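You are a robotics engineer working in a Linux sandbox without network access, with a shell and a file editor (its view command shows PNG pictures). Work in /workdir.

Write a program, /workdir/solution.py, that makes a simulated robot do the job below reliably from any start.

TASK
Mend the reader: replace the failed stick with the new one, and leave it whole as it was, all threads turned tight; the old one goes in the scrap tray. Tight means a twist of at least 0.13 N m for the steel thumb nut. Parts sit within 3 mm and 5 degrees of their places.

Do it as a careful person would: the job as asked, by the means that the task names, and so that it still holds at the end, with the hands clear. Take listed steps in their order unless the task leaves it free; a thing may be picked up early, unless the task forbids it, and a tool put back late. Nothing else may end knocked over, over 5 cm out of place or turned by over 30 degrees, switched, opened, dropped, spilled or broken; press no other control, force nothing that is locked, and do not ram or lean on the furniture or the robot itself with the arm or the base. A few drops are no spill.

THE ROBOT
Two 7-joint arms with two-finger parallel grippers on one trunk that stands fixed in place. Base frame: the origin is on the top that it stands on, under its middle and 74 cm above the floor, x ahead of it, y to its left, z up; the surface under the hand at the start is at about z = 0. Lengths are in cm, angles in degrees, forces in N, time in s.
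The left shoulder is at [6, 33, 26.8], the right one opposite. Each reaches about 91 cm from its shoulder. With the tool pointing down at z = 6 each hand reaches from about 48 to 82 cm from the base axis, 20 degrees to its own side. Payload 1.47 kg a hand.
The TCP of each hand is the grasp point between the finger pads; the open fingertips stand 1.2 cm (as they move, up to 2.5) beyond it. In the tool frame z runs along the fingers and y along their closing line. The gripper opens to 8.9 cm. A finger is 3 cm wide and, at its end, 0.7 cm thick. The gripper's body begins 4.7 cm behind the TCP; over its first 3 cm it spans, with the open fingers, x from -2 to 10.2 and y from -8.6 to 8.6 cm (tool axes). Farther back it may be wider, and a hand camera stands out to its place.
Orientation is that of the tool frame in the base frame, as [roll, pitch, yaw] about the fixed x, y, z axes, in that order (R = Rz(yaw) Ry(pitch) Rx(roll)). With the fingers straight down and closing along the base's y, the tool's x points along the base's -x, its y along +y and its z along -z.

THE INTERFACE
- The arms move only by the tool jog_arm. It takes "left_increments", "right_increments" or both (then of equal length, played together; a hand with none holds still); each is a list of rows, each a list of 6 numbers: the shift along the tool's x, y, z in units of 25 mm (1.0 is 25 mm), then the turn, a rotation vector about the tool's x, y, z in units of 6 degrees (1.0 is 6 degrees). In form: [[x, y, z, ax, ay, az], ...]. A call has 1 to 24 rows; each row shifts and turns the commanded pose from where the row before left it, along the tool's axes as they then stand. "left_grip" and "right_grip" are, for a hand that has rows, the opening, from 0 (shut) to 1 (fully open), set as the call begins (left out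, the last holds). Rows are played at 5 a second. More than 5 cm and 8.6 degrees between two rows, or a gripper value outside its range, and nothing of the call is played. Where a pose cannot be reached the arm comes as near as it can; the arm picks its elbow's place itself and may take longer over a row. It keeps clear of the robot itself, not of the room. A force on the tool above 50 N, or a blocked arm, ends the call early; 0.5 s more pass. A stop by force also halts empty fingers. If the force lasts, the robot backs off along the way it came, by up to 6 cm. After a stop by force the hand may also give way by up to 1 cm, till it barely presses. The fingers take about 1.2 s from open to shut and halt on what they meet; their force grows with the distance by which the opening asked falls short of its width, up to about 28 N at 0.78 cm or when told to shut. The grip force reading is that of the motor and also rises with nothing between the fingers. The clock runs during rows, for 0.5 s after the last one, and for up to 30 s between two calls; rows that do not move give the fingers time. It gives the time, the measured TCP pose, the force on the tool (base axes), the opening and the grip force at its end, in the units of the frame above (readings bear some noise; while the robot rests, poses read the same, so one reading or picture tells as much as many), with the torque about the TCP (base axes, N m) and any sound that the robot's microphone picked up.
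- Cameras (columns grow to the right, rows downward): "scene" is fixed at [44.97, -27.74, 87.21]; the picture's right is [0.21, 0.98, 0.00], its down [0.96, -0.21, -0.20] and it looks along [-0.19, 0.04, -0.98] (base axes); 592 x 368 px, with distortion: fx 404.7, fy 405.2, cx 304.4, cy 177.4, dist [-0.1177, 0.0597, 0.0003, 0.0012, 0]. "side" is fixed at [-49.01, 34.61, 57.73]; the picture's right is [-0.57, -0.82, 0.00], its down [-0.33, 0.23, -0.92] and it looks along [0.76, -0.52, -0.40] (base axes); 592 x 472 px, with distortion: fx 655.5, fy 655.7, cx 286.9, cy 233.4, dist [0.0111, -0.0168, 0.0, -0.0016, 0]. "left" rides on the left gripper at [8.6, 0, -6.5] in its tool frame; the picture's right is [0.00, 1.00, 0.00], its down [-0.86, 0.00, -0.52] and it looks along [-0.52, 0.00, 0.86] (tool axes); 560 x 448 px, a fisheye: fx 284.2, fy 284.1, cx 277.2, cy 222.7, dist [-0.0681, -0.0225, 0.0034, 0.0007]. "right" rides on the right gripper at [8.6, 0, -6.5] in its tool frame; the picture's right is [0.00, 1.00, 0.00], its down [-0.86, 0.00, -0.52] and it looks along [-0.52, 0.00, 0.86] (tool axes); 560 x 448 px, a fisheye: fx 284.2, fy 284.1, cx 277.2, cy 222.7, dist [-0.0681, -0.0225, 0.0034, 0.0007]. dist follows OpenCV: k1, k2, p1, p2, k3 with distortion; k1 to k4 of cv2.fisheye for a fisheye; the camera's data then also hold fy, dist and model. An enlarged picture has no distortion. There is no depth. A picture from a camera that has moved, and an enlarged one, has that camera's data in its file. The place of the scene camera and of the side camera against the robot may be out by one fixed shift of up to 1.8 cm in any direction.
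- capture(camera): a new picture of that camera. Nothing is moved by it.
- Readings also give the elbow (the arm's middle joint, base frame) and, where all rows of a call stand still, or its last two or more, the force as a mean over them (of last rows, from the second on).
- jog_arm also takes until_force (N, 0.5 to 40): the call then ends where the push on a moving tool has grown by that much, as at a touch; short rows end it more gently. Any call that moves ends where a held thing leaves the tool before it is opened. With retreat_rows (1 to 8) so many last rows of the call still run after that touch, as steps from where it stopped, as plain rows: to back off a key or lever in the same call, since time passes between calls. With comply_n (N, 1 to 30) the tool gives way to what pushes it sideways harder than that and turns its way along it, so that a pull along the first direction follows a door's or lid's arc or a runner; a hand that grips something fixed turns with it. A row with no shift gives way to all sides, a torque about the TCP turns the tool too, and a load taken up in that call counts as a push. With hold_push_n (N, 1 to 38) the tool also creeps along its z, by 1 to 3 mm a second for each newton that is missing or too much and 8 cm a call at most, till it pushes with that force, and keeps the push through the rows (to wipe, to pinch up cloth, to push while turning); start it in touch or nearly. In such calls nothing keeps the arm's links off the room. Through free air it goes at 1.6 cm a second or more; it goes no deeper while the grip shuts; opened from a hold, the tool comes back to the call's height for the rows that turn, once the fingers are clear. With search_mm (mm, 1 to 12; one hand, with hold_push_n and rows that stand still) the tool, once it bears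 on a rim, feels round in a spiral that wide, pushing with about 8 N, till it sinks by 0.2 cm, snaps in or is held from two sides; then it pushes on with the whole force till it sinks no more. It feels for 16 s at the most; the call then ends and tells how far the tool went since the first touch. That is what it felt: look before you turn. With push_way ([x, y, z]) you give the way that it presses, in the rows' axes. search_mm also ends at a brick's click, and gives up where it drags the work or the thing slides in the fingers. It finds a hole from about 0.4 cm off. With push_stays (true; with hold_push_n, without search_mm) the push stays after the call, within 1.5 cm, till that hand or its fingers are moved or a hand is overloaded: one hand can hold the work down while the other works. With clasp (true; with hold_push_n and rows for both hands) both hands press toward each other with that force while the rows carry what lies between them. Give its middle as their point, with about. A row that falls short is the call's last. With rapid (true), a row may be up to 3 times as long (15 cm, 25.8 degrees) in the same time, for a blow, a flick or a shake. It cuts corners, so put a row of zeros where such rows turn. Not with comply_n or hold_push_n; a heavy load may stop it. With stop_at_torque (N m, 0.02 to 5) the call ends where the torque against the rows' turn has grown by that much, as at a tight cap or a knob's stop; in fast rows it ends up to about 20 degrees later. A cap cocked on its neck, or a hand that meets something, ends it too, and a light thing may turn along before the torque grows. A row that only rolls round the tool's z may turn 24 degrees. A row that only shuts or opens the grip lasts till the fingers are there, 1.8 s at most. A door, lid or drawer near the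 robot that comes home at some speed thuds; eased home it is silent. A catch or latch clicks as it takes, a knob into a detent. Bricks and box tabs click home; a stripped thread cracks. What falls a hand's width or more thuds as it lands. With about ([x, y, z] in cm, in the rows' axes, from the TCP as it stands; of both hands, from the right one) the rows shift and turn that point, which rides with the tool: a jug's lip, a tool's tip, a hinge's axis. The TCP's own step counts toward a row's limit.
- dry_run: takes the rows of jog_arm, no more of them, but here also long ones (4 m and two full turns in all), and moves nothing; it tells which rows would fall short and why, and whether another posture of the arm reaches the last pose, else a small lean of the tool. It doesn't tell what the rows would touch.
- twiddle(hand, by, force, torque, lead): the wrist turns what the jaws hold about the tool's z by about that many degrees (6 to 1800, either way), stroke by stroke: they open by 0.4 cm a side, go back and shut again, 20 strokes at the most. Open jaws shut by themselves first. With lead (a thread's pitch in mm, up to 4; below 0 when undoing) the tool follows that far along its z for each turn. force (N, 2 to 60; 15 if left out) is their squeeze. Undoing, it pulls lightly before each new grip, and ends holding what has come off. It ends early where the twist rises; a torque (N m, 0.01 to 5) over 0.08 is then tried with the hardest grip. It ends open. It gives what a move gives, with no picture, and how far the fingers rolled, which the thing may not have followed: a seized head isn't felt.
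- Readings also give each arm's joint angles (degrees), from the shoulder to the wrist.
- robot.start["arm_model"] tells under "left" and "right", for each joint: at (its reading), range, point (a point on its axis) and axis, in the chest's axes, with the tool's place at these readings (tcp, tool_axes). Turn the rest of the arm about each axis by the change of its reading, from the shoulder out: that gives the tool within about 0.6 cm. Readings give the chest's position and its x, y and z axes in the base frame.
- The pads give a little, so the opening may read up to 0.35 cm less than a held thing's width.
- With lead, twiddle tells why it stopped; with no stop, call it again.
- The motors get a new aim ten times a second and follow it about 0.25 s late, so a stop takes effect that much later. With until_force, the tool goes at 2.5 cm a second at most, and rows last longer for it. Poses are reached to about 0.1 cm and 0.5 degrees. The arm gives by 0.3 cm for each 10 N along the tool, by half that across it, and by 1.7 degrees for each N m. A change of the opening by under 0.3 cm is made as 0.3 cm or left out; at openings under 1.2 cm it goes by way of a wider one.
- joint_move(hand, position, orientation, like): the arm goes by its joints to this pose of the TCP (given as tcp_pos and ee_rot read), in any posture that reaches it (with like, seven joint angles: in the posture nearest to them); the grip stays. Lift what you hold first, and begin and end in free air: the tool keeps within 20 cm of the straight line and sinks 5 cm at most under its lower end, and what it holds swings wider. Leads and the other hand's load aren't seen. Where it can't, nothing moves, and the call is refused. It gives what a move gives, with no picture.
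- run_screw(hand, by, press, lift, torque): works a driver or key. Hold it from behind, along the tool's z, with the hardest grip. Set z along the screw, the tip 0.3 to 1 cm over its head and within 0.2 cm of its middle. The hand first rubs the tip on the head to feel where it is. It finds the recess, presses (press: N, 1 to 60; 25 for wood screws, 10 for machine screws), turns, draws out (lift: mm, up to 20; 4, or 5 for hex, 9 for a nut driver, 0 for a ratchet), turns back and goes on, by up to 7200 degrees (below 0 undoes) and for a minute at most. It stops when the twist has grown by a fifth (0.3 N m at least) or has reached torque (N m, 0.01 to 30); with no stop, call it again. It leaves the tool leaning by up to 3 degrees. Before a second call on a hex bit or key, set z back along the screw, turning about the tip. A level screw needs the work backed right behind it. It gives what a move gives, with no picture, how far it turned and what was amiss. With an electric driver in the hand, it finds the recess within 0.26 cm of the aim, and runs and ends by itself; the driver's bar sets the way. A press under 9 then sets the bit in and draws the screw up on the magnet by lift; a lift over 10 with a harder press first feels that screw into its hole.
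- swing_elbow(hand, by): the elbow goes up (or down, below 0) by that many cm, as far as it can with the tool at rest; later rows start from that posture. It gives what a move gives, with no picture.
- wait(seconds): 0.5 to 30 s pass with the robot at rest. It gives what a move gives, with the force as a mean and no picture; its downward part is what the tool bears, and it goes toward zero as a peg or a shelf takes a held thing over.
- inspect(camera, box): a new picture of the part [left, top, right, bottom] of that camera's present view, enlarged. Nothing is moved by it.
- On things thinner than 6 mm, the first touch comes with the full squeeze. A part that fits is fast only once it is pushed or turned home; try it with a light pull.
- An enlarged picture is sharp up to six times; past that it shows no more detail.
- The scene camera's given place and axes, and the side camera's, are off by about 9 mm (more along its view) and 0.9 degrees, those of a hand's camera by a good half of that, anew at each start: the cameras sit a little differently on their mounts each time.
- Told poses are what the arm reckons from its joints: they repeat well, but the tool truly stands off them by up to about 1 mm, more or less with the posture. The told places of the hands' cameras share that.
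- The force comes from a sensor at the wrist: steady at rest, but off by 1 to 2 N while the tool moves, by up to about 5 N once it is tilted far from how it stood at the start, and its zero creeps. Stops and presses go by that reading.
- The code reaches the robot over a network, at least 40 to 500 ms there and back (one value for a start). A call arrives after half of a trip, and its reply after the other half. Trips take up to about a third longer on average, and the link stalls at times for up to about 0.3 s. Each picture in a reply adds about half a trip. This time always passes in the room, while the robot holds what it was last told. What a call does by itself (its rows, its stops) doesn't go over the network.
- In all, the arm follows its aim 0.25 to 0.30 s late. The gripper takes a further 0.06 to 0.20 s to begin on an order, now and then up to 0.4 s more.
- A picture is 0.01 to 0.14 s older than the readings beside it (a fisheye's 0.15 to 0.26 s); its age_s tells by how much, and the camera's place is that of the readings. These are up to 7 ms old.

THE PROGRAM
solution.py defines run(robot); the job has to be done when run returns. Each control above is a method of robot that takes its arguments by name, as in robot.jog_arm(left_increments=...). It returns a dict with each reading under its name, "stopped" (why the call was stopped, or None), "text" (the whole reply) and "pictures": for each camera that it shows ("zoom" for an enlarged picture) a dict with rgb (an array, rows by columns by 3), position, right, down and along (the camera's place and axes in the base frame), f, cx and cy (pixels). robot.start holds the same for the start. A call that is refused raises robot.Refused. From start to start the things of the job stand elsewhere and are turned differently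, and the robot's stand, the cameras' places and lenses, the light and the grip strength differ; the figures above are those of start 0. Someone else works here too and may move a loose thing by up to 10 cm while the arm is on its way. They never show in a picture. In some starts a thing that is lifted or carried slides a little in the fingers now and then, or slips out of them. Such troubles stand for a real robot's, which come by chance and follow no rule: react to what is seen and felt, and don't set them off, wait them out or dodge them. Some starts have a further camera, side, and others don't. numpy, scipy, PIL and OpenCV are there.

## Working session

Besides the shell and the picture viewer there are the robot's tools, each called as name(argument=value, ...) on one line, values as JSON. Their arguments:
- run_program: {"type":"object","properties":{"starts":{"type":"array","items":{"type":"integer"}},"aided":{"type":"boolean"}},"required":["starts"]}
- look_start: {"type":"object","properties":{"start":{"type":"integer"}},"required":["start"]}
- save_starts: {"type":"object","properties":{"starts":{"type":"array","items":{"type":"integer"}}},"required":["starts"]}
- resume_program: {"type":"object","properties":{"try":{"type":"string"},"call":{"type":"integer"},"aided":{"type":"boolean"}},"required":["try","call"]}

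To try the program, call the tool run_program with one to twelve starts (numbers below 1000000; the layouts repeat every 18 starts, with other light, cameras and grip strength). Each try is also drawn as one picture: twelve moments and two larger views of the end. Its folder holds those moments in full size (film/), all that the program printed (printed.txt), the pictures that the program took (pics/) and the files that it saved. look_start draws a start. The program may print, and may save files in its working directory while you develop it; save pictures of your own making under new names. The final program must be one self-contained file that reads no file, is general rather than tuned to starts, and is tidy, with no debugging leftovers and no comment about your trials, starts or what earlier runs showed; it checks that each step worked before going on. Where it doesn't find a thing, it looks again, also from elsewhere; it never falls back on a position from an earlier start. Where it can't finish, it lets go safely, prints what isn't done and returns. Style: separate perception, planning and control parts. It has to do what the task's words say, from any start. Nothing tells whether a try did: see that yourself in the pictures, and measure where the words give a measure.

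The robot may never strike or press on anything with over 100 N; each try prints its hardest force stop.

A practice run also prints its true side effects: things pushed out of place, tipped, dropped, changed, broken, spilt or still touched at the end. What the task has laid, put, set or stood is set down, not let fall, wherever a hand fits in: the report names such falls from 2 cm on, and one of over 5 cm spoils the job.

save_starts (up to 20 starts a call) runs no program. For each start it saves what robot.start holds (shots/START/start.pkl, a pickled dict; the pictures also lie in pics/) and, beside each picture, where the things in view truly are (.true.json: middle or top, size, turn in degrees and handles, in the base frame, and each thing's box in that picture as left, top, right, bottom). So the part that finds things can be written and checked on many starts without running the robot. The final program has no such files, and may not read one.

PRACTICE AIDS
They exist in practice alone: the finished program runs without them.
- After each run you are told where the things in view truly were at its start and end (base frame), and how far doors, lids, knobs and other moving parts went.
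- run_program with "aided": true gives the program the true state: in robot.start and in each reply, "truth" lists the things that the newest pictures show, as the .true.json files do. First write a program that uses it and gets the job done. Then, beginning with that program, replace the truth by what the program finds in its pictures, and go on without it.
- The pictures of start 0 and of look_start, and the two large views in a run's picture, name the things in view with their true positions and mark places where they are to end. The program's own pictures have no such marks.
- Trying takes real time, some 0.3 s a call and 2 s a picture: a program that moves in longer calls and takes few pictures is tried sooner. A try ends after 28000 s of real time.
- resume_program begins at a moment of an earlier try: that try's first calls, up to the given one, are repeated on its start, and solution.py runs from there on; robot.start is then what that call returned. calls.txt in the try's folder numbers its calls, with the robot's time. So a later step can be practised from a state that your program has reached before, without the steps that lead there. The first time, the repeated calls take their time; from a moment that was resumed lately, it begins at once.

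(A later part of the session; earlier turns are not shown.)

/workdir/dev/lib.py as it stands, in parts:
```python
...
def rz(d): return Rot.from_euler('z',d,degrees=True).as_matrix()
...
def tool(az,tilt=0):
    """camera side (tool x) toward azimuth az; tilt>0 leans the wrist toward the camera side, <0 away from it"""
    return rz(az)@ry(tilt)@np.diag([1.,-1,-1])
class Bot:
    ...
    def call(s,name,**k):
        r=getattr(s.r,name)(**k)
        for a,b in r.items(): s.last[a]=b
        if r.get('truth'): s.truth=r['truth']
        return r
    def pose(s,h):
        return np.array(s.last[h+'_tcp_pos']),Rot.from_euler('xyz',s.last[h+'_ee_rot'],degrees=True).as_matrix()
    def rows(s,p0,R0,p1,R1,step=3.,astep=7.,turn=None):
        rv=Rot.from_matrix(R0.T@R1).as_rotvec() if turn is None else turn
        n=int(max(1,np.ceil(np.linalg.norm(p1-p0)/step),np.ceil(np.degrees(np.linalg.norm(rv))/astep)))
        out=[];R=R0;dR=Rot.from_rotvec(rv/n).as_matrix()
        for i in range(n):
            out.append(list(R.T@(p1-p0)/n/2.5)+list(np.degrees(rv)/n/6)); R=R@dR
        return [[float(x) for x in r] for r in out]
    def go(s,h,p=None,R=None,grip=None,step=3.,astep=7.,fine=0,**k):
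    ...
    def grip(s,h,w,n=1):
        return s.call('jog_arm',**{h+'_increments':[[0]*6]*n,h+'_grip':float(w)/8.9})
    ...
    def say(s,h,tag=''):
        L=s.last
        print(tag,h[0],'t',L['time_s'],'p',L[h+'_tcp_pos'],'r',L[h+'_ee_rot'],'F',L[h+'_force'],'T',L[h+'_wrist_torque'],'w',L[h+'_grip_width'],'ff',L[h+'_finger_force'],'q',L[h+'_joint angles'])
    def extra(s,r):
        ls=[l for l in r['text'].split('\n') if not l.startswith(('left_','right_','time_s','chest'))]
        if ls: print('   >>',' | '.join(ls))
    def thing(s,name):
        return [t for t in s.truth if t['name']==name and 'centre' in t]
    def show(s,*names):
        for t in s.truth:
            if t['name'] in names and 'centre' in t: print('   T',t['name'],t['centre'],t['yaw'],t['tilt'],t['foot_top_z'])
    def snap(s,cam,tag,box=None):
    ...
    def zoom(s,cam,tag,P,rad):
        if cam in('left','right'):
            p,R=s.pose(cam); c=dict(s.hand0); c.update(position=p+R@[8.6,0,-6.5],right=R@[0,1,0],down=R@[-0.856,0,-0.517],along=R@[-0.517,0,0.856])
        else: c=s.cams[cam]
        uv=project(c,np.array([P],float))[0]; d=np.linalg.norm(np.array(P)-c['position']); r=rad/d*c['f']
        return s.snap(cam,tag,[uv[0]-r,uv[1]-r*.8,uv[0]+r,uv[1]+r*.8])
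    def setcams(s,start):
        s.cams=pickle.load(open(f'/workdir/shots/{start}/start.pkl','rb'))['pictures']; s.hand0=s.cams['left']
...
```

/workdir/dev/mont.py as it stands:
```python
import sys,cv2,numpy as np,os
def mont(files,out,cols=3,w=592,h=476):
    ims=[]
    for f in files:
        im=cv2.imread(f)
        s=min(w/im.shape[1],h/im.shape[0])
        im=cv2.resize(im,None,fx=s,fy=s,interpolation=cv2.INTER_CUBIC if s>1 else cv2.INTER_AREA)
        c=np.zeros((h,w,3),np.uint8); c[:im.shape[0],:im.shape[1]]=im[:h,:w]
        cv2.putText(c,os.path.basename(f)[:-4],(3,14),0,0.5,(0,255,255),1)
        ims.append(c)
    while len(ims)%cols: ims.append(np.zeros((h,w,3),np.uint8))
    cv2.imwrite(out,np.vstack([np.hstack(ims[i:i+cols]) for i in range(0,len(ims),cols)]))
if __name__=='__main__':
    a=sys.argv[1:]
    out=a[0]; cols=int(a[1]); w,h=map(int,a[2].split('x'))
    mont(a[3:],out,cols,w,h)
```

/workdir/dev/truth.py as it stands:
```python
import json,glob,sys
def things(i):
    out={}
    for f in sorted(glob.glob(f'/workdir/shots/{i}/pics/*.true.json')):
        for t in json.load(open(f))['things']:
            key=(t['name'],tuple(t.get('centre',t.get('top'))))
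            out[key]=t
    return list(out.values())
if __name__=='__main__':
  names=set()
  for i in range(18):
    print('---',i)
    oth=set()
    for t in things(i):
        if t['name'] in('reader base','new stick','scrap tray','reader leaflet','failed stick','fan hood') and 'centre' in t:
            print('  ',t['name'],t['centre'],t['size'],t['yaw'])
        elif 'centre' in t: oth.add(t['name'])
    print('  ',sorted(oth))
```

run_program(starts=[1], aided=true)

```text
start 1: the program ran to its end; ended at 26 s after 18 calls; force stops 0; side effects: nvme nut1 is still touched; picture: runs/004_start1/film.png
truly, at the start (base frame, cm): reader base middle [32.9, -3.1, 2.0], turned -117.0 degrees; heat sink middle [32.9, -3.1, 3.1], turned -117.0 degrees; fan hood middle [32.9, -3.1, 3.8], turned -117.0 degrees; new stick middle [20.9, -22.6, 0.4], turned -9.0 degrees; steel thumb nut middle [36.5, 4.0, 3.5], turned -117.0 degrees; steel thumb nut middle [29.2, -10.2, 3.5], turned -117.0 degrees; scrap tray top [30.0, -23.3, 0.4], turned -90.0 degrees; side panel middle [38.5, 26.7, 5.8], turned -90.0 degrees; side panel middle [42.1, 26.7, 5.8], turned -90.0 degrees; red thumb nut middle [28.5, 18.2, 0.6], turned -90.0 degrees; side panel holder middle [40.0, 26.7, 0.8], turned -90.0 degrees; red thumb nut middle [28.5, 23.7, 0.6], turned -90.0 degrees; backup cell middle [19.5, 19.2, 2.5], turned -90.0 degrees; scrap tray middle [30.0, -23.3, 1.1], turned -90.0 degrees; case fan middle [20.5, 25.7, 2.9], turned -90.0 degrees; red thumb nut middle [28.5, 29.2, 0.6], turned -90.0 degrees
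truly, at the end (base frame, cm): reader base middle [32.9, -3.1, 2.0], turned -117.0 degrees; heat sink middle [32.9, -3.1, 3.1], turned -117.0 degrees; fan hood middle [32.9, -3.1, 3.8], turned -117.0 degrees; new stick middle [20.9, -22.6, 0.4], turned -9.0 degrees; steel thumb nut middle [36.5, 4.0, 3.5], turned -120.0 degrees; steel thumb nut middle [29.2, -10.2, 3.5], turned -116.0 degrees; scrap tray top [30.0, -23.3, 0.4], turned -90.0 degrees; scrap tray middle [30.0, -23.3, 1.1], turned -90.0 degrees; side panel middle [38.5, 26.7, 5.8], turned -90.0 degrees; side panel middle [42.1, 26.7, 5.8], turned -90.0 degrees; controller card middle [20.5, 35.9, 4.3], turned -90.0 degrees; dust filter middle [20.5, 29.1, 4.0], turned -90.0 degrees; red thumb nut middle [28.5, 18.2, 0.6], turned -90.0 degrees; case fan middle [20.5, 25.7, 2.9], turned -90.0 degrees; cache module middle [20.5, 32.5, 2.4], turned -90.0 degrees; red thumb nut middle [28.5, 29.2, 0.6], turned -90.0 degrees
.0, 0.0, 0.3] T [0.02, 0.0, 0.0] w 3.23 ff 0.0 q [54.8, -21.3, -10.5, 153.3, -5.0, 47.8, -14.6]
   >> right joints allow a turn about the tool's z of: [240.0, -200.0]
 r t 9.2 p [29.24, -10.19, 8.01] r [179.6, -0.2, 62.9] F [-0.1, -0.1, 0.0] T [0.02, -0.02, 0.0] w 3.23 ff 0.1 q [54.7, -12.1, -10.7, 157.5, -4.5, 34.2, -14.9]
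[ 29.268 -10.228   8.   ]
 r t 11.7 p [29.24, -10.29, 5.67] r [-179.9, 0.1, 63.0] F [-0.1, 0.1, -0.1] T [-0.02, 0.0, 0.0] w 3.23 ff 0.0 q [55.0, -7.3, -11.2, 158.1, -2.9, 29.3, -16.6]
[ 29.268 -10.228   5.75 ]
 r t 14.3 p [29.23, -10.27, 5.81] r [-179.9, 0.1, 63.0] F [-1.7, 0.6, 0.4] T [0.0, 0.0, 0.02] w 2.2 ff 27.9 q [55.0, -7.7, -11.2, 158.1, -2.9, 29.5, -16.5]
   >> right joints allow a turn about the tool's z of: [200.0, -160.0]
 r t 16.6 p [29.23, -10.27, 5.81] r [-179.9, 0.1, 65.8] F [-2.4, -0.4, 3.2] T [-0.03, -0.03, -0.08] w 2.2 ff 28.0 q [55.2, -7.6, -11.4, 158.1, -3.0, 29.5, -19.3]
   >> right joints allow a turn about the tool's z of: [200.0, -160.0]
 r t 18.3 p [29.23, -10.27, 5.81] r [-180.0, 0.1, 68.8] F [-2.1, -0.4, 3.1] T [0.0, -0.01, -0.08] w 2.2 ff 27.8 q [55.4, -7.6, -11.6, 158.1, -3.1, 29.5, -22.2]
   >> right joints allow a turn about the tool's z of: [200.0, -160.0]
 r t 20.0 p [29.23, -10.27, 5.81] r [-180.0, 0.1, 71.8] F [-1.8, -0.6, 3.1] T [0.03, 0.02, -0.06] w 2.2 ff 27.2 q [55.6, -7.7, -11.8, 158.1, -3.2, 29.5, -25.0]
   >> right joints allow a turn about the tool's z of: [200.0, -150.0]
 r t 21.7 p [29.23, -10.27, 5.81] r [-180.0, 0.1, 74.8] F [-1.9, -0.7, 2.8] T [0.04, 0.01, -0.06] w 2.2 ff 28.0 q [55.8, -7.7, -12.0, 158.1, -3.3, 29.6, -28.0]
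   >> right joints allow a turn about the tool's z of: [210.0, -150.0]
 r t 23.4 p [29.23, -10.27, 5.81] r [-179.9, -0.1, 77.9] F [-1.5, -0.7, 2.8] T [0.05, 0.03, -0.05] w 2.2 ff 27.9 q [56.1, -7.7, -12.3, 158.2, -3.2, 29.4, -31.3]
   >> right joints allow a turn about the tool's z of: [210.0, -150.0]
 r t 25.1 p [29.24, -10.27, 5.81] r [-179.9, 0.0, 81.2] F [-0.6, -0.2, 2.2] T [-0.09, 0.06, -0.07] w 2.16 ff 27.9 q [56.3, -7.7, -12.6, 158.1, -3.2, 29.4, -34.6]
   >> right joints allow a turn about the tool's z of: [210.0, -180.0]
   T reader base [32.9, -3.1, 2.0] -117.0 0 [0.0, 3.9]
   T steel thumb nut [36.5, 4.0, 3.5] -120.0 0 [2.9, 4.0]
   T steel thumb nut [29.2, -10.2, 3.5] -116.0 0 [2.9, 4.0]
   T reader base [32.9, -3.1, 2.0] -117.0 0 [0.0, 3.9]
   T steel thumb nut [36.5, 4.0, 3.5] -120.0 0 [2.9, 4.0]
   T steel thumb nut [29.2, -10.2, 3.5] -116.0 0 [2.9, 4.0]
```

```bash
cd /workdir; python3 dev/mont.py dev/m.png 3 560x448 runs/004_start1/s_[a-f].png
```

```text
(no output)
```

View /workdir/dev/m.png

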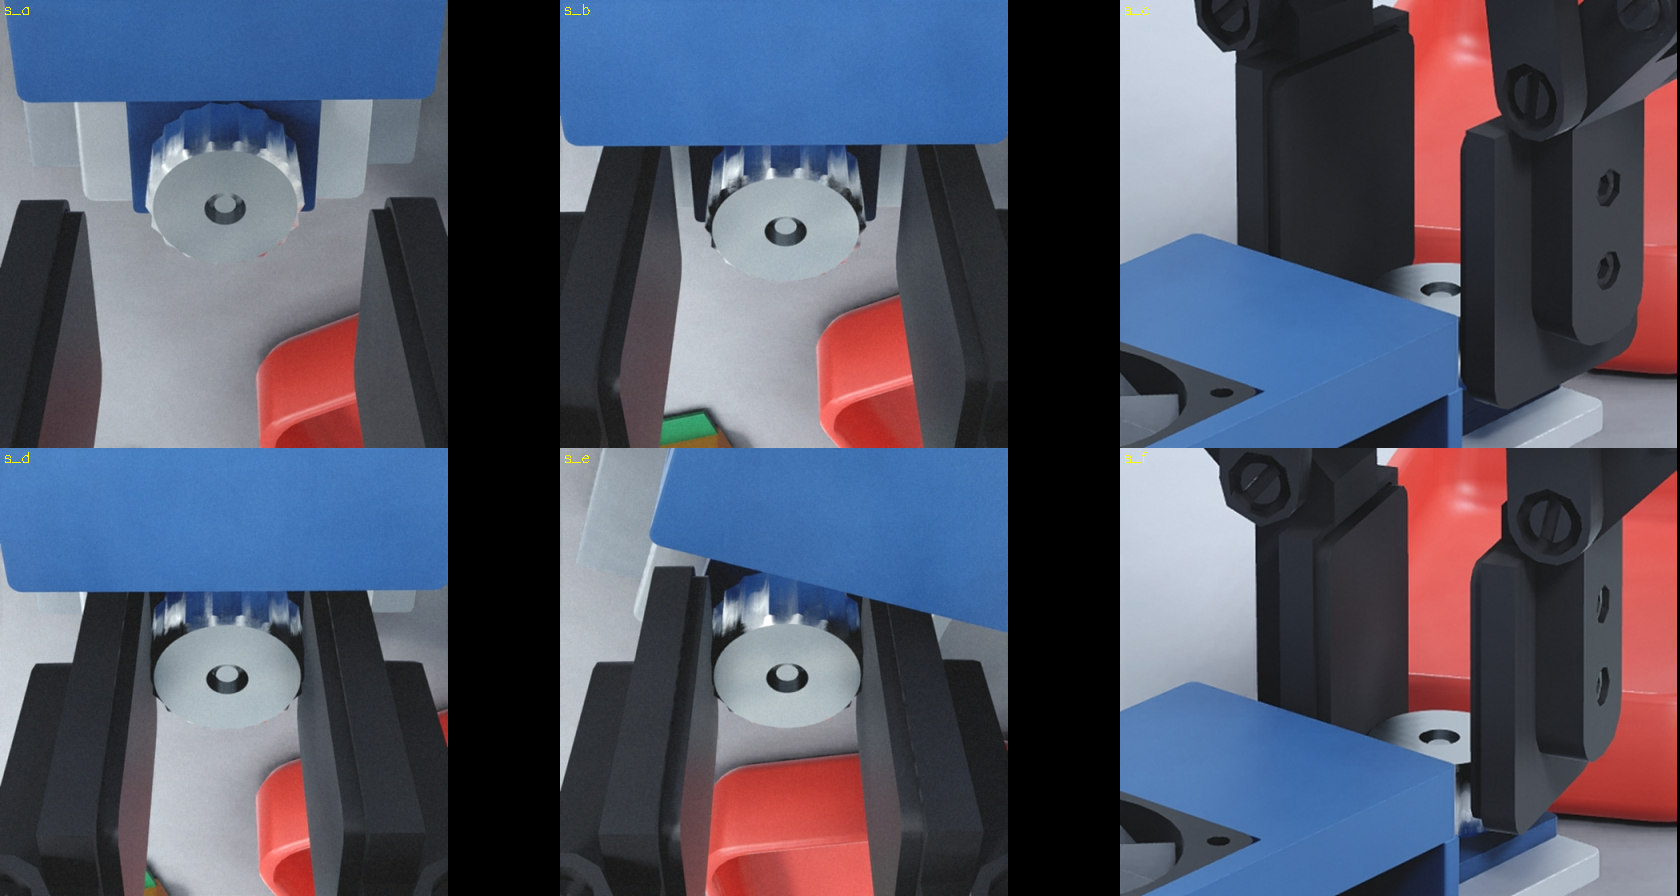

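```bash
cd /workdir; cat runs/004_start1/calls.txt | head -10; cat > solution.py <<'E'
import sys; sys.path.insert(0,'/workdir/dev')
from lib import *
def run(robot):
    b=Bot(robot); b.setcams(1)
    c=np.array([32.9,-3.1,0]); yaw=-117; W=lambda x,y,z: c+rz(yaw)@[x,y,z]
    r=b.go('right',W(8,0,5.8),tool(yaw+180-22),astep=6,stop_at_torque=0.05); b.say('right'); b.extra(r)
    for i in range(9):
        r=b.call('twiddle',hand='right',by=-44,force=15,lead=-2); b.say('right','tw'); b.extra(r)
        p,R=b.pose('right')
        if i in (0,4,8): b.zoom('right',f'a{i}',W(8,0,4),3); b.show('reader base','steel thumb nut')
        r=b.go('right',p,tool(yaw+180-22),astep=6,stop_at_torque=0.05)
    b.zoom('side','f',W(8,0,4),4); b.show('reader base','steel thumb nut')
E
```

```text
1 2.5 s jog_arm
2 6.8 s jog_arm
3 8.1 s jog_arm
4 9.2 s jog_arm
5 9.6 s inspect
6 11.7 s jog_arm
7 12.1 s inspect
8 12.6 s inspect
9 14.3 s jog_arm
10 14.7 s inspect
```

resume_program(try="004_start1", call=6, aided=true)

```text
start 1: the program ran to its end; ended at 106 s after 23 calls; force stops 0; side effects: none; picture: runs/005_start1/film.png
truly, at the start (base frame, cm): reader base middle [32.9, -3.1, 2.0], turned -117.0 degrees; heat sink middle [32.9, -3.1, 3.1], turned -117.0 degrees; fan hood middle [32.9, -3.1, 3.8], turned -117.0 degrees; new stick middle [20.9, -22.6, 0.4], turned -9.0 degrees; steel thumb nut middle [36.5, 4.0, 3.5], turned -117.0 degrees; steel thumb nut middle [29.2, -10.2, 3.5], turned -117.0 degrees; scrap tray top [30.0, -23.3, 0.4], turned -90.0 degrees; side panel middle [38.5, 26.7, 5.8], turned -90.0 degrees; side panel middle [42.1, 26.7, 5.8], turned -90.0 degrees; red thumb nut middle [28.5, 18.2, 0.6], turned -90.0 degrees; side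 panel holder middle [40.0, 26.7, 0.8], turned -90.0 degrees; red thumb nut middle [28.5, 23.7, 0.6], turned -90.0 degrees; backup cell middle [19.5, 19.2, 2.5], turned -90.0 degrees; scrap tray middle [30.0, -23.3, 1.1], turned -90.0 degrees; case fan middle [20.5, 25.7, 2.9], turned -90.0 degrees; red thumb nut middle [28.5, 29.2, 0.6], turned -90.0 degrees
truly, at the end (base frame, cm): reader base middle [32.9, -3.1, 2.0], turned -117.0 degrees; heat sink middle [32.9, -3.1, 3.1], turned -117.0 degrees; fan hood middle [32.9, -3.1, 3.8], turned -117.0 degrees; new stick middle [20.9, -22.6, 0.4], turned -9.0 degrees; steel thumb nut middle [36.5, 4.0, 3.5], turned -117.0 degrees; steel thumb nut middle [29.2, -10.2, 3.6], turned -84.0 degrees; scrap tray top [30.0, -23.3, 0.4], turned -90.0 degrees; scrap tray middle [30.0, -23.3, 1.1], turned -90.0 degrees; side panel middle [38.5, 26.7, 5.8], turned -90.0 degrees; side panel middle [42.1, 26.7, 5.8], turned -90.0 degrees; controller card middle [20.5, 35.9, 4.3], turned -90.0 degrees; dust filter middle [20.5, 29.1, 4.0], turned -90.0 degrees; red thumb nut middle [28.5, 18.2, 0.6], turned -90.0 degrees; case fan middle [20.5, 25.7, 2.9], turned -90.0 degrees; cache module middle [20.5, 32.5, 2.4], turned -90.0 degrees; red thumb nut middle [28.5, 29.2, 0.6], turned -90.0 degrees
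170.0, -220.0]
tw r t 27.4 p [29.22, -10.15, 5.94] r [-180.0, 0.0, 84.3] F [-0.1, -0.1, -0.2] T [0.03, -0.01, 0.0] w 3.23 ff 0.0 q [48.4, -7.7, -4.1, 158.0, -1.1, 29.7, -39.0]
   >> fingers rolled: -44.0 | strokes: 2
   T reader base [32.9, -3.1, 2.0] -117.0 0 [0.0, 3.9]
   T steel thumb nut [36.5, 4.0, 3.5] -117.0 0 [2.9, 4.0]
   T steel thumb nut [29.2, -10.2, 3.5] -78.0 0 [2.9, 4.0]
tw r t 37.2 p [29.26, -10.25, 5.91] r [-180.0, 0.0, 85.1] F [-0.1, 0.1, -0.2] T [0.0, -0.02, 0.0] w 3.28 ff 0.1 q [47.0, -7.7, -2.8, 158.1, -0.8, 29.7, -40.1]
   >> fingers rolled: -44.0 | strokes: 1
tw r t 46.5 p [29.23, -10.2, 5.88] r [-180.0, 0.1, 84.7] F [-0.1, -0.1, 0.0] T [0.02, -0.01, 0.0] w 3.23 ff 0.1 q [45.8, -7.6, -1.4, 158.0, -0.4, 29.7, -40.0]
   >> fingers rolled: -44.0 | strokes: 1
tw r t 55.8 p [29.24, -10.28, 5.94] r [-179.9, 0.1, 85.1] F [-0.3, 0.2, 0.1] T [-0.02, -0.05, 0.0] w 3.28 ff 0.1 q [44.6, -7.8, -0.3, 158.1, -0.1, 29.8, -40.8]
   >> fingers rolled: -44.0 | strokes: 1
tw r t 65.1 p [29.2, -10.18, 5.96] r [180.0, -0.1, 85.3] F [0.1, -0.1, 0.0] T [0.03, 0.01, -0.01] w 3.23 ff 0.1 q [43.7, -7.8, 0.9, 158.2, 0.3, 29.6, -41.1]
   >> fingers rolled: -44.0 | strokes: 1
   T reader base [32.9, -3.1, 2.0] -117.0 0 [0.0, 3.9]
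   T steel thumb nut [36.5, 4.0, 3.5] -117.0 0 [2.9, 4.0]
   T steel thumb nut [29.2, -10.2, 3.5] 99.0 0 [3.0, 4.1]
tw r t 74.9 p [29.19, -10.2, 5.99] r [180.0, -0.1, 85.1] F [-0.1, 0.0, 0.1] T [0.01, -0.01, -0.01] w 3.28 ff 0.1 q [42.7, -7.9, 1.9, 158.2, 0.7, 29.7, -41.2]
   >> fingers rolled: -44.0 | strokes: 1
tw r t 84.0 p [29.26, -10.21, 6.06] r [179.9, -0.2, 84.9] F [-0.1, 0.1, 0.2] T [0.0, -0.01, -0.01] w 3.23 ff 0.1 q [41.7, -8.1, 2.8, 158.1, 0.8, 29.7, -41.1]
   >> fingers rolled: -44.0 | strokes: 1
tw r t 93.2 p [29.19, -10.19, 6.04] r [179.9, 0.0, 84.7] F [-0.2, 0.0, 0.0] T [0.01, -0.04, -0.01] w 3.28 ff 0.1 q [40.8, -8.0, 4.0, 158.1, 0.9, 29.8, -40.8]
   >> fingers rolled: -44.0 | strokes: 1
tw r t 102.5 p [29.23, -10.2, 6.12] r [180.0, 0.1, 85.1] F [-0.4, -0.1, 0.2] T [0.02, -0.06, -0.01] w 3.23 ff 0.1 q [40.1, -8.1, 4.6, 158.0, 1.2, 30.1, -41.4]
   >> fingers rolled: -44.0 | strokes: 1
   T reader base [32.9, -3.1, 2.0] -117.0 0 [0.0, 3.9]
   T steel thumb nut [36.5, 4.0, 3.5] -117.0 0 [2.9, 4.0]
   T steel thumb nut [29.2, -10.2, 3.6] -84.0 0 [3.0, 4.1]
   T reader base [32.9, -3.1, 2.0] -117.0 0 [0.0, 3.9]
   T steel thumb nut [36.5, 4.0, 3.5] -117.0 0 [2.9, 4.0]
   T steel thumb nut [29.2, -10.2, 3.6] -84.0 0 [3.0, 4.1]
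```

```bash
cd /workdir
cat > solution.py <<'E'
import sys; sys.path.insert(0,'/workdir/dev')
from lib import *
def run(robot):
    b=Bot(robot); b.setcams(1)
    c=np.array([32.9,-3.1,0]); yaw=-117; W=lambda x,y,z: c+rz(yaw)@[x,y,z]
    r=b.go('right',W(8,0,6.0),tool(yaw+180),astep=6,stop_at_torque=0.05); b.say('right'); b.extra(r)
    for i in range(2):
        r=b.call('twiddle',hand='right',by=-360,force=15,lead=-1); b.say('right','tw'); b.extra(r); print(r['stopped'])
        b.zoom('right',f'a{i}',W(8,0,4),3); b.show('reader base','steel thumb nut')
E
```

```text
(no output)
```

resume_program(try="005_start1", call=29, aided=true)

```text
start 1: the program ran to its end; ended at 186 s after 5 calls; force stops 0; side effects: none; picture: runs/006_start1/film.png
truly, at the start (base frame, cm): reader base middle [32.9, -3.1, 2.0], turned -117.0 degrees; heat sink middle [32.9, -3.1, 3.1], turned -117.0 degrees; fan hood middle [32.9, -3.1, 3.8], turned -117.0 degrees; new stick middle [20.9, -22.6, 0.4], turned -9.0 degrees; steel thumb nut middle [36.5, 4.0, 3.5], turned -117.0 degrees; steel thumb nut middle [29.2, -10.2, 3.5], turned -117.0 degrees; scrap tray top [30.0, -23.3, 0.4], turned -90.0 degrees; side panel middle [38.5, 26.7, 5.8], turned -90.0 degrees; side panel middle [42.1, 26.7, 5.8], turned -90.0 degrees; red thumb nut middle [28.5, 18.2, 0.6], turned -90.0 degrees; side panel holder middle [40.0, 26.7, 0.8], turned -90.0 degrees; red thumb nut middle [28.5, 23.7, 0.6], turned -90.0 degrees; backup cell middle [19.5, 19.2, 2.5], turned -90.0 degrees; scrap tray middle [30.0, -23.3, 1.1], turned -90.0 degrees; case fan middle [20.5, 25.7, 2.9], turned -90.0 degrees; red thumb nut middle [28.5, 29.2, 0.6], turned -90.0 degrees
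truly, at the end (base frame, cm): reader base middle [31.4, 1.1, 2.0], turned -88.0 degrees; heat sink middle [31.4, 1.1, 3.1], turned -88.0 degrees; fan hood middle [31.4, 1.1, 3.8], turned -89.0 degrees; new stick middle [20.9, -22.6, 0.4], turned -9.0 degrees; steel thumb nut middle [31.2, 9.1, 3.5], turned -88.0 degrees; steel thumb nut middle [31.7, -6.9, 3.6], turned 96.0 degrees; scrap tray top [30.0, -23.3, 0.4], turned -90.0 degrees; scrap tray middle [30.0, -23.3, 1.1], turned -90.0 degrees; side panel middle [38.5, 26.7, 5.8], turned -90.0 degrees; side panel middle [42.1, 26.7, 5.8], turned -90.0 degrees; controller card middle [20.5, 35.9, 4.3], turned -90.0 degrees; dust filter middle [20.5, 29.1, 4.0], turned -90.0 degrees; red thumb nut middle [28.5, 18.2, 0.6], turned -90.0 degrees; case fan middle [20.5, 25.7, 2.9], turned -90.0 degrees; cache module middle [20.5, 32.5, 2.4], turned -90.0 degrees; red thumb nut middle [28.5, 29.2, 0.6], turned -90.0 degrees
 r t 107.8 p [29.24, -10.22, 6.07] r [179.9, 0.1, 62.9] F [-0.1, 0.0, -0.1] T [0.01, -0.03, -0.02] w 3.23 ff 0.2 q [37.3, -8.0, 7.5, 158.0, 1.9, 30.0, -19.8]
   >> right joints allow a turn about the tool's z of: [200.0, -160.0]
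tw r t 182.3 p [29.58, -9.24, 6.36] r [-179.3, -0.1, -86.1] F [0.0, -0.3, -0.1] T [0.05, -0.02, -0.01] w 0.0 ff 22.3 q [16.5, -8.2, 30.2, 156.4, 6.9, 30.4, 126.6]
   >> fingers rolled: -179.0 | strokes: 4 | stopped: the grip shut on nothing
the grip shut on nothing
   T reader base [31.4, 1.1, 2.0] -88.0 0 [0.0, 3.9]
   T steel thumb nut [31.2, 9.1, 3.5] -88.0 0 [2.9, 4.0]
   T steel thumb nut [31.7, -6.9, 3.6] 96.0 0 [3.0, 4.1]
tw r t 185.2 p [29.58, -9.24, 6.36] r [-179.3, -0.1, -86.1] F [-0.1, -0.1, 0.0] T [0.02, -0.02, -0.02] w 0.0 ff 23.0 q [16.5, -8.2, 30.2, 156.4, 6.9, 30.4, 126.6]
   >> fingers rolled: 0.0 | strokes: 0 | stopped: the jaws are shut, and hold nothing
the jaws are shut, and hold nothing
   T reader base [31.4, 1.1, 2.0] -88.0 0 [0.0, 3.9]
   T steel thumb nut [31.2, 9.1, 3.5] -88.0 0 [2.9, 4.0]
   T steel thumb nut [31.7, -6.9, 3.6] 96.0 0 [3.0, 4.1]
```

```bash
cd /workdir; cat > solution.py <<'E'
import sys; sys.path.insert(0,'/workdir/dev')
from lib import *
import time
def run(robot):
    b=Bot(robot); b.setcams(1); t0=time.time()
    c=np.array([32.9,-3.1,0]); yaw=-117; W=lambda x,y,z: c+rz(yaw)@[x,y,z]
    z=5.9; A=24
    Z=[[0]*6]
    r=b.go('right',W(8,0,z),tool(yaw+180-A),astep=6,grip=2.7/8.9)
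    for i in range(60):
        r=b.call('jog_arm',right_increments=Z*4+[[0,0,-0.1*2*A/360/2.5/4,0,0,-2*A/6/4]]*4,right_grip=1.6/8.9)
        z+=0.1*2*A/360
        if i%6==0 or r['stopped']: b.say('right',str(i))
        if i%6==5: b.snap('scene','x'); b.show('reader base','steel thumb nut') if i==59 else print([ (t['centre'],t['yaw'],t['foot_top_z']) for t in b.thing('steel thumb nut')+b.thing('reader base')])
        p,R=b.pose('right')
        r=b.call('jog_arm',right_increments=Z*3+b.rows(p,R,W(8,0,z),tool(yaw+180-A),astep=8.3),right_grip=2.7/8.9)
        if i%12==11: b.zoom('right',f'a{i}',W(8,0,z-1.7),2.5)
    print('real',time.time()-t0)
E
```

```text
(no output)
```

resume_program(try="005_start1", call=29, aided=true)

```text
start 1: the program ran to its end; ended at 469 s after 136 calls; force stops 0; side effects: none; picture: runs/007_start1/film.png
truly, at the start (base frame, cm): reader base middle [32.9, -3.1, 2.0], turned -117.0 degrees; heat sink middle [32.9, -3.1, 3.1], turned -117.0 degrees; fan hood middle [32.9, -3.1, 3.8], turned -117.0 degrees; new stick middle [20.9, -22.6, 0.4], turned -9.0 degrees; steel thumb nut middle [36.5, 4.0, 3.5], turned -117.0 degrees; steel thumb nut middle [29.2, -10.2, 3.5], turned -117.0 degrees; scrap tray top [30.0, -23.3, 0.4], turned -90.0 degrees; side panel middle [38.5, 26.7, 5.8], turned -90.0 degrees; side panel middle [42.1, 26.7, 5.8], turned -90.0 degrees; red thumb nut middle [28.5, 18.2, 0.6], turned -90.0 degrees; side panel holder middle [40.0, 26.7, 0.8], turned -90.0 degrees; red thumb nut middle [28.5, 23.7, 0.6], turned -90.0 degrees; backup cell middle [19.5, 19.2, 2.5], turned -90.0 degrees; scrap tray middle [30.0, -23.3, 1.1], turned -90.0 degrees; case fan middle [20.5, 25.7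, 2.9], turned -90.0 degrees; red thumb nut middle [28.5, 29.2, 0.6], turned -90.0 degrees
truly, at the end (base frame, cm): reader base middle [32.8, -3.2, 2.0], turned -117.0 degrees; heat sink middle [32.8, -3.2, 3.1], turned -117.0 degrees; fan hood middle [32.8, -3.2, 3.8], turned -117.0 degrees; new stick middle [20.9, -22.6, 0.4], turned -9.0 degrees; steel thumb nut middle [36.5, 3.9, 3.5], turned -117.0 degrees; steel thumb nut middle [29.2, -10.3, 3.9], turned -84.0 degrees; scrap tray top [30.0, -23.3, 0.4], turned -90.0 degrees; scrap tray middle [30.0, -23.3, 1.1], turned -90.0 degrees; side panel middle [38.5, 26.7, 5.8], turned -90.0 degrees; side panel middle [42.1, 26.7, 5.8], turned -90.0 degrees; controller card middle [20.5, 35.9, 4.3], turned -90.0 degrees; dust filter middle [20.5, 29.1, 4.0], turned -90.0 degrees; case fan middle [20.5, 25.7, 2.9], turned -90.0 degrees; red thumb nut middle [28.5, 18.2, 0.6], turned -90.0 degrees; cache module middle [20.5, 32.5, 2.4], turned -90.0 degrees; red thumb nut middle [28.5, 29.2, 0.6], turned -90.0 degrees
0.3, -44.7]
[([36.5, 4.0, 3.5], -117.0, [2.9, 4.0]), ([29.3, -10.3, 3.7], 61.0, [3.2, 4.3]), ([32.9, -3.2, 2.0], -117.0, [0.0, 3.9])]
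18 r t 218.3 p [29.25, -10.21, 6.15] r [-179.9, 0.2, 87.2] F [-3.4, 0.9, 0.6] T [0.04, 0.0, -0.02] w 2.16 ff 16.2 q [35.2, -8.1, 9.7, 157.8, 2.7, 30.4, -44.7]
[([36.5, 4.0, 3.5], -117.0, [2.9, 4.0]), ([29.3, -10.3, 3.8], -10.0, [3.3, 4.4]), ([32.9, -3.2, 2.0], -117.0, [0.0, 3.9])]
24 r t 254.3 p [29.27, -10.18, 6.16] r [179.9, 0.2, 86.9] F [-2.1, 2.1, -0.2] T [0.05, -0.06, -0.01] w 2.16 ff 15.6 q [33.1, -8.2, 11.9, 157.8, 3.1, 30.4, -44.7]
[([36.5, 4.0, 3.5], -117.0, [2.9, 4.0]), ([29.3, -10.3, 3.9], -82.0, [3.3, 4.4]), ([32.9, -3.2, 2.0], -117.0, [0.0, 3.9])]
30 r t 290.1 p [29.25, -10.21, 6.29] r [179.9, -0.2, 87.4] F [-1.7, 2.5, -0.1] T [0.08, -0.03, -0.02] w 2.2 ff 16.4 q [34.8, -8.7, 10.1, 158.1, 3.2, 30.2, -45.4]
[([36.5, 3.9, 3.5], -116.0, [2.9, 4.0]), ([29.3, -10.4, 3.9], -152.0, [3.4, 4.5]), ([32.9, -3.2, 2.0], -117.0, [0.0, 3.9])]
36 r t 326.4 p [29.29, -10.25, 6.34] r [179.5, 0.2, 86.8] F [0.1, 0.2, 0.0] T [-0.01, 0.02, 0.0] w 2.16 ff 15.8 q [36.6, -8.7, 8.4, 158.1, 1.5, 30.4, -43.2]
[([36.5, 3.9, 3.5], -117.0, [2.9, 4.0]), ([29.3, -10.3, 3.9], 142.0, [3.4, 4.5]), ([32.8, -3.2, 2.0], -117.0, [0.0, 3.9])]
42 r t 362.7 p [29.26, -10.21, 6.46] r [179.9, -0.3, 86.8] F [-2.8, 0.5, 1.2] T [0.04, 0.07, -0.01] w 2.11 ff 16.1 q [34.2, -9.1, 10.7, 158.2, 3.6, 30.6, -45.1]
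[([36.5, 3.9, 3.5], -117.0, [2.9, 4.0]), ([29.3, -10.3, 3.9], 79.0, [3.4, 4.5]), ([32.8, -3.2, 2.0], -117.0, [0.0, 3.9])]
48 r t 400.2 p [29.25, -10.17, 6.55] r [-179.7, 0.1, 87.3] F [-2.5, 0.9, 0.3] T [0.02, 0.07, 0.0] w 2.11 ff 16.4 q [36.2, -8.8, 8.7, 157.5, 2.9, 31.5, -45.0]
[([36.5, 3.9, 3.5], -117.0, [2.9, 4.0]), ([29.3, -10.4, 3.9], 17.0, [3.4, 4.5]), ([32.8, -3.2, 2.0], -117.0, [0.0, 3.9])]
54 r t 435.9 p [29.27, -10.26, 6.64] r [179.9, 0.0, 87.1] F [-2.8, 0.2, 1.1] T [0.05, 0.07, 0.0] w 2.16 ff 16.2 q [34.1, -9.3, 10.9, 157.8, 3.2, 31.3, -45.0]
57 r t 453.2 p [29.34, -10.24, 6.78] r [-180.0, -0.4, 44.8] F [0.4, 1.4, 2.1] T [0.07, 0.01, 0.01] w 1.52 ff 0.6 q [33.6, -9.7, 11.3, 158.0, 3.6, 31.1, -3.1]
59 r t 465.0 p [29.39, -10.17, 6.98] r [-179.9, 0.2, 87.0] F [0.1, -0.3, -0.3] T [0.05, 0.01, 0.0] w 1.47 ff 0.1 q [37.1, -9.4, 7.6, 157.2, 2.2, 32.4, -44.2]
   T reader base [32.8, -3.2, 2.0] -117.0 0 [0.0, 3.9]
   T steel thumb nut [36.5, 3.9, 3.5] -117.0 0 [2.9, 4.0]
   T steel thumb nut [29.2, -10.3, 3.9] -84.0 0 [3.4, 4.5]
real 424.23623847961426
```

```bash
cd /workdir; cat runs/007_start1/printed.txt | cut -c1-170;  python3 dev/mont.py dev/m.png 5 350x350 runs/007_start1/s_a*.png
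```

```text
0 r t 110.7 p [29.19, -10.19, 5.93] r [180.0, 0.1, 87.2] F [-0.5, 0.2, 0.4] T [-0.01, 0.0, 0.01] w 2.2 ff 15.9 q [39.3, -7.8, 5.5, 158.1, 1.4, 29.8, -43.6]
[([36.5, 4.0, 3.5], -117.0, [2.9, 4.0]), ([29.3, -10.3, 3.6], -156.0, [3.1, 4.2]), ([32.9, -3.1, 2.0], -117.0, [0.0, 3.9])]
6 r t 146.6 p [29.25, -10.23, 5.98] r [180.0, 0.1, 87.1] F [-1.0, 0.5, 0.3] T [0.02, -0.01, 0.0] w 2.11 ff 16.6 q [35.5, -7.9, 9.4, 158.0, 2.4, 29.8, -44.4]
[([36.5, 4.0, 3.5], -117.0, [2.9, 4.0]), ([29.3, -10.3, 3.7], 133.0, [3.1, 4.2]), ([32.9, -3.1, 2.0], -117.0, [0.0, 3.9])]
12 r t 182.8 p [29.26, -10.18, 6.08] r [-180.0, 0.2, 86.9] F [-3.8, 0.5, 1.5] T [0.06, -0.04, -0.03] w 2.2 ff 16.5 q [33.2, -8.0, 11.9, 157.8, 3.1, 30.3, -44.7]
[([36.5, 4.0, 3.5], -117.0, [2.9, 4.0]), ([29.3, -10.3, 3.7], 61.0, [3.2, 4.3]), ([32.9, -3.2, 2.0], -117.0, [0.0, 3.9])]
18 r t 218.3 p [29.25, -10.21, 6.15] r [-179.9, 0.2, 87.2] F [-3.4, 0.9, 0.6] T [0.04, 0.0, -0.02] w 2.16 ff 16.2 q [35.2, -8.1, 9.7, 157.8, 2.7, 30.4, -44.7]
[([36.5, 4.0, 3.5], -117.0, [2.9, 4.0]), ([29.3, -10.3, 3.8], -10.0, [3.3, 4.4]), ([32.9, -3.2, 2.0], -117.0, [0.0, 3.9])]
24 r t 254.3 p [29.27, -10.18, 6.16] r [179.9, 0.2, 86.9] F [-2.1, 2.1, -0.2] T [0.05, -0.06, -0.01] w 2.16 ff 15.6 q [33.1, -8.2, 11.9, 157.8, 3.1, 30.4, -44.7]
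[([36.5, 4.0, 3.5], -117.0, [2.9, 4.0]), ([29.3, -10.3, 3.9], -82.0, [3.3, 4.4]), ([32.9, -3.2, 2.0], -117.0, [0.0, 3.9])]
30 r t 290.1 p [29.25, -10.21, 6.29] r [179.9, -0.2, 87.4] F [-1.7, 2.5, -0.1] T [0.08, -0.03, -0.02] w 2.2 ff 16.4 q [34.8, -8.7, 10.1, 158.1, 3.2, 30.2, -45.4]
[([36.5, 3.9, 3.5], -116.0, [2.9, 4.0]), ([29.3, -10.4, 3.9], -152.0, [3.4, 4.5]), ([32.9, -3.2, 2.0], -117.0, [0.0, 3.9])]
36 r t 326.4 p [29.29, -10.25, 6.34] r [179.5, 0.2, 86.8] F [0.1, 0.2, 0.0] T [-0.01, 0.02, 0.0] w 2.16 ff 15.8 q [36.6, -8.7, 8.4, 158.1, 1.5, 30.4, -43.2]
[([36.5, 3.9, 3.5], -117.0, [2.9, 4.0]), ([29.3, -10.3, 3.9], 142.0, [3.4, 4.5]), ([32.8, -3.2, 2.0], -117.0, [0.0, 3.9])]
42 r t 362.7 p [29.26, -10.21, 6.46] r [179.9, -0.3, 86.8] F [-2.8, 0.5, 1.2] T [0.04, 0.07, -0.01] w 2.11 ff 16.1 q [34.2, -9.1, 10.7, 158.2, 3.6, 30.6, -45.1]
[([36.5, 3.9, 3.5], -117.0, [2.9, 4.0]), ([29.3, -10.3, 3.9], 79.0, [3.4, 4.5]), ([32.8, -3.2, 2.0], -117.0, [0.0, 3.9])]
48 r t 400.2 p [29.25, -10.17, 6.55] r [-179.7, 0.1, 87.3] F [-2.5, 0.9, 0.3] T [0.02, 0.07, 0.0] w 2.11 ff 16.4 q [36.2, -8.8, 8.7, 157.5, 2.9, 31.5, -45.0]
[([36.5, 3.9, 3.5], -117.0, [2.9, 4.0]), ([29.3, -10.4, 3.9], 17.0, [3.4, 4.5]), ([32.8, -3.2, 2.0], -117.0, [0.0, 3.9])]
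54 r t 435.9 p [29.27, -10.26, 6.64] r [179.9, 0.0, 87.1] F [-2.8, 0.2, 1.1] T [0.05, 0.07, 0.0] w 2.16 ff 16.2 q [34.1, -9.3, 10.9, 157.8, 3.2, 31.3, -45.0]
57 r t 453.2 p [29.34, -10.24, 6.78] r [-180.0, -0.4, 44.8] F [0.4, 1.4, 2.1] T [0.07, 0.01, 0.01] w 1.52 ff 0.6 q [33.6, -9.7, 11.3, 158.0, 3.6, 31.1, -3.1]
59 r t 465.0 p [29.39, -10.17, 6.98] r [-179.9, 0.2, 87.0] F [0.1, -0.3, -0.3] T [0.05, 0.01, 0.0] w 1.47 ff 0.1 q [37.1, -9.4, 7.6, 157.2, 2.2, 32.4, -44.2]
   T reader base [32.8, -3.2, 2.0] -117.0 0 [0.0, 3.9]
   T steel thumb nut [36.5, 3.9, 3.5] -117.0 0 [2.9, 4.0]
   T steel thumb nut [29.2, -10.3, 3.9] -84.0 0 [3.4, 4.5]
real 424.23623847961426
```

```bash
cd /workdir
cat >> dev/lib.py <<'E'
Z=[[0.]*6]
def tipz(w): return 1.2+np.sqrt(5.5**2-(w/2-.9)**2)-4.2
E
cat > solution.py <<'E'
import sys; sys.path.insert(0,'/workdir/dev')
from lib import *
import time
def run(robot):
    b=Bot(robot); b.setcams(1); t0=time.time()
    c=np.array([32.9,-3.1,0]); yaw=-117; W=lambda x,y,z: c+rz(yaw)@[x,y,z]
    b.go('left',[30,30,30],tool(180))
    h='right'
    for k,(x,y,z,az,tl) in enumerate([(0,0,16,180,0),(-4,0,12,180,0),(8,0,10,180,0),(0,0,12,90,0),(0,0,12,270,0),(0,3,11,270,-25),(5,0,12,135,20)]):
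        b.go(h,W(x,y,z),tool(yaw+az,tl),grip=1); b.snap(h,f'g{k}'); 
        if k in (0,1,3,4,5): b.zoom(h,f'gz{k}',W(0,0,3),10)
        if k in (2,6): b.zoom(h,f'gz{k}',W(8,0,3),4)
    b.go(h,W(8,0,14),tool(yaw+180))
    for h,sx,az,park in (('right',8,yaw+180,W(8,8,0)),('left',-8,yaw,W(0,8,0))):
        A=24; z=5.75
        b.go(h,W(sx,0,14),tool(az-A),grip=2.8/8.9); b.go(h,W(sx,0,8),tool(az-A),fine=1)
        b.go(h,W(sx,0,z),tool(az-A),step=.6,until_force=5); b.say(h)
        for i in range(42):
            r=b.call('jog_arm',**{h+'_increments':Z+[[0,0,0,0,0,-A/6]]*2,h+'_grip':1.6/8.9})
            z=min(z+0.1*2*A/360,6.2)
            if i%14==0 or r['stopped']: b.say(h,str(i))
            rows=Z+[[0,0,0,0,0,A/6]]*2
            if i%7==6:
                p,R=b.pose(h); rows=Z+b.rows(p,R,W(sx,0,z),tool(az-A),astep=8.3)
            r=b.call('jog_arm',**{h+'_increments':rows,h+'_grip':2.7/8.9})
        b.go(h,W(sx,0,6.2),tool(az),fine=1); b.grip(h,0,2); b.say(h)
        b.go(h,W(sx,0,7.5),tool(az),step=.3); b.go(h,n:=None); b.say(h,'lifted')
        b.zoom(h,h+'n0',W(sx,0,4.5),2.5); b.show('steel thumb nut','reader base')
        b.go(h,W(sx,0,9)); b.zoom(h,h+'n1',W(sx,0,4.5),3)
        b.go(h,park+[0,0,9]); b.go(h,park+[0,0,3.5]); r=b.go(h,park+[0,0,2.4],step=.2,until_force=3); b.say(h,'down')
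        b.grip(h,3.5,2); b.go(h,park+[0,0,12])
        if h=='right': b.go(h,[28,-25,22])
    b.go('left',[28,25,25])
    print('real',time.time()-t0)
E
```

```text
(no output)
```

run_program(starts=[1], aided=true)

```text
start 1: the program ran to its end; ended at 421 s after 228 calls; force stops 1, the hardest at 81 N; side effects: none; picture: runs/008_start1/film.png
truly, at the start (base frame, cm): reader base middle [32.9, -3.1, 2.0], turned -117.0 degrees; heat sink middle [32.9, -3.1, 3.1], turned -117.0 degrees; fan hood middle [32.9, -3.1, 3.8], turned -117.0 degrees; new stick middle [20.9, -22.6, 0.4], turned -9.0 degrees; steel thumb nut middle [36.5, 4.0, 3.5], turned -117.0 degrees; steel thumb nut middle [29.2, -10.2, 3.5], turned -117.0 degrees; scrap tray top [30.0, -23.3, 0.4], turned -90.0 degrees; side panel middle [38.5, 26.7, 5.8], turned -90.0 degrees; side panel middle [42.1, 26.7, 5.8], turned -90.0 degrees; red thumb nut middle [28.5, 18.2, 0.6], turned -90.0 degrees; side panel holder middle [40.0, 26.7, 0.8], turned -90.0 degrees; red thumb nut middle [28.5, 23.7, 0.6], turned -90.0 degrees; backup cell middle [19.5, 19.2, 2.5], turned -90.0 degrees; scrap tray middle [30.0, -23.3, 1.1], turned -90.0 degrees; case fan middle [20.5, 25.7, 2.9], turned -90.0 degrees; red thumb nut middle [28.5, 29.2, 0.6], turned -90.0 degrees
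truly, at the end (base frame, cm): reader base middle [34.8, -6.3, 2.0], turned -77.0 degrees; heat sink middle [34.7, -6.3, 3.1], turned -77.0 degrees; fan hood middle [34.7, -6.2, 3.8], turned -77.0 degrees; new stick middle [20.9, -22.6, 0.4], turned -9.0 degrees; steel thumb nut middle [33.0, 1.5, 3.5], turned 67.0 degrees; steel thumb nut middle [36.6, -14.1, 3.8], turned -61.0 degrees; scrap tray top [30.0, -23.3, 0.4], turned -90.0 degrees; scrap tray middle [30.0, -23.3, 1.1], turned -90.0 degrees; side panel middle [38.5, 26.7, 5.8], turned -90.0 degrees; dust filter middle [20.5, 29.1, 4.0], turned -90.0 degrees; case fan middle [20.5, 25.7, 2.9], turned -90.0 degrees; side panel middle [42.1, 26.7, 5.8], turned -90.0 degrees; controller card middle [20.5, 35.9, 4.3], turned -90.0 degrees; red thumb nut middle [28.5, 23.7, 0.6], turned -90.0 degrees; backup cell middle [19.5, 19.2, 2.5], turned -90.0 degrees; cache module middle [20.5, 32.5, 2.4], turned -90.0 degrees
 219.4 p [29.34, -10.25, 7.46] r [179.7, 0.0, 62.9] F [-0.1, -0.2, -4.7] T [0.06, -0.04, 0.0] w 2.16 ff 27.9 q [-32.7, -51.9, 80.5, 152.1, 62.3, 60.7, -63.6]
   T reader base [33.0, -3.1, 2.6] -117.0 4 [-0.1, 5.2]
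   T steel thumb nut [36.7, 4.1, 3.5] -117.0 4 [2.9, 4.1]
   T steel thumb nut [29.4, -10.1, 5.0] -64.0 4 [4.4, 5.7]
  STOP right stopped in row 2 (right hand): the force on the tool passed its limit at 81 N (the readings are from after the stop); the commanded pose is now the measured one
  STOP right stopped in row 2 (right hand): the force on the tool changed by as much as was asked; the commanded pose now lies on the row's line, as far along as the tool got
down r t 226.1 p [36.77, -13.81, 5.47] r [179.8, -0.1, 62.7] F [-0.3, 0.3, -4.8] T [0.03, -0.02, 0.01] w 2.11 ff 28.0 q [-55.9, -45.9, 91.0, 145.8, 62.1, 54.1, -75.0]
  STOP left stopped in row 4 (left hand): the force on the tool changed by as much as was asked; the commanded pose now lies on the row's line, as far along as the tool got
 l t 238.9 p [36.58, 4.08, 6.51] r [-179.9, 0.1, -140.8] F [-0.6, 0.4, 1.7] T [-0.01, -0.08, 0.0] w 2.75 ff 0.1 q [39.6, 7.1, 3.8, 138.9, -1.0, 33.9, -96.6]
0 l t 240.6 p [36.57, 4.15, 6.54] r [-179.9, 0.0, -92.8] F [-0.2, 0.3, 0.5] T [-0.01, -0.06, 0.0] w 1.56 ff 0.1 q [42.5, 7.0, 0.9, 138.9, -0.3, 34.0, -49.1]
14 l t 294.7 p [36.51, 4.08, 5.96] r [179.9, -0.1, -93.1] F [-0.5, 0.3, 0.2] T [-0.03, -0.06, 0.01] w 1.61 ff 0.0 q [41.4, 8.0, 2.0, 138.9, -0.4, 33.1, -49.4]
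28 l t 348.8 p [36.54, 4.03, 6.09] r [179.9, 0.1, -93.3] F [-0.3, 0.2, 0.0] T [-0.02, -0.04, 0.01] w 1.61 ff 0.0 q [40.1, 7.9, 3.3, 138.7, -0.9, 33.5, -49.0]
 l t 404.3 p [36.52, 4.0, 6.23] r [180.0, 0.2, -116.8] F [-0.5, 0.2, -0.1] T [-0.03, -0.07, 0.01] w 0.0 ff 22.2 q [36.3, 7.7, 7.2, 138.6, -2.1, 33.8, -71.6]
lifted l t 407.4 p [36.52, 4.04, 7.43] r [-179.8, -0.2, -117.2] F [-0.7, -0.1, 0.1] T [0.02, -0.1, 0.0] w 0.0 ff 22.8 q [35.9, 5.8, 7.5, 138.7, -1.0, 35.4, -73.1]
   T reader base [35.6, -6.4, 2.0] -82.0 0 [0.0, 3.9]
   T steel thumb nut [34.4, 1.6, 3.5] 62.0 0 [2.9, 4.0]
   T steel thumb nut [36.7, -14.3, 3.8] -65.0 0 [3.2, 4.3]
  STOP left stopped in row 2 (left hand): the force on the tool changed by as much as was asked; the commanded pose now lies on the row's line, as far along as the tool got
down l t 414.0 p [40.04, -6.61, 3.62] r [-180.0, -0.2, -117.2] F [-0.6, 0.7, 0.9] T [-0.03, -0.06, 0.0] w 0.0 ff 22.5 q [44.5, 26.2, 4.9, 116.4, -3.3, 37.4, -65.6]
real 484.4590427875519
```

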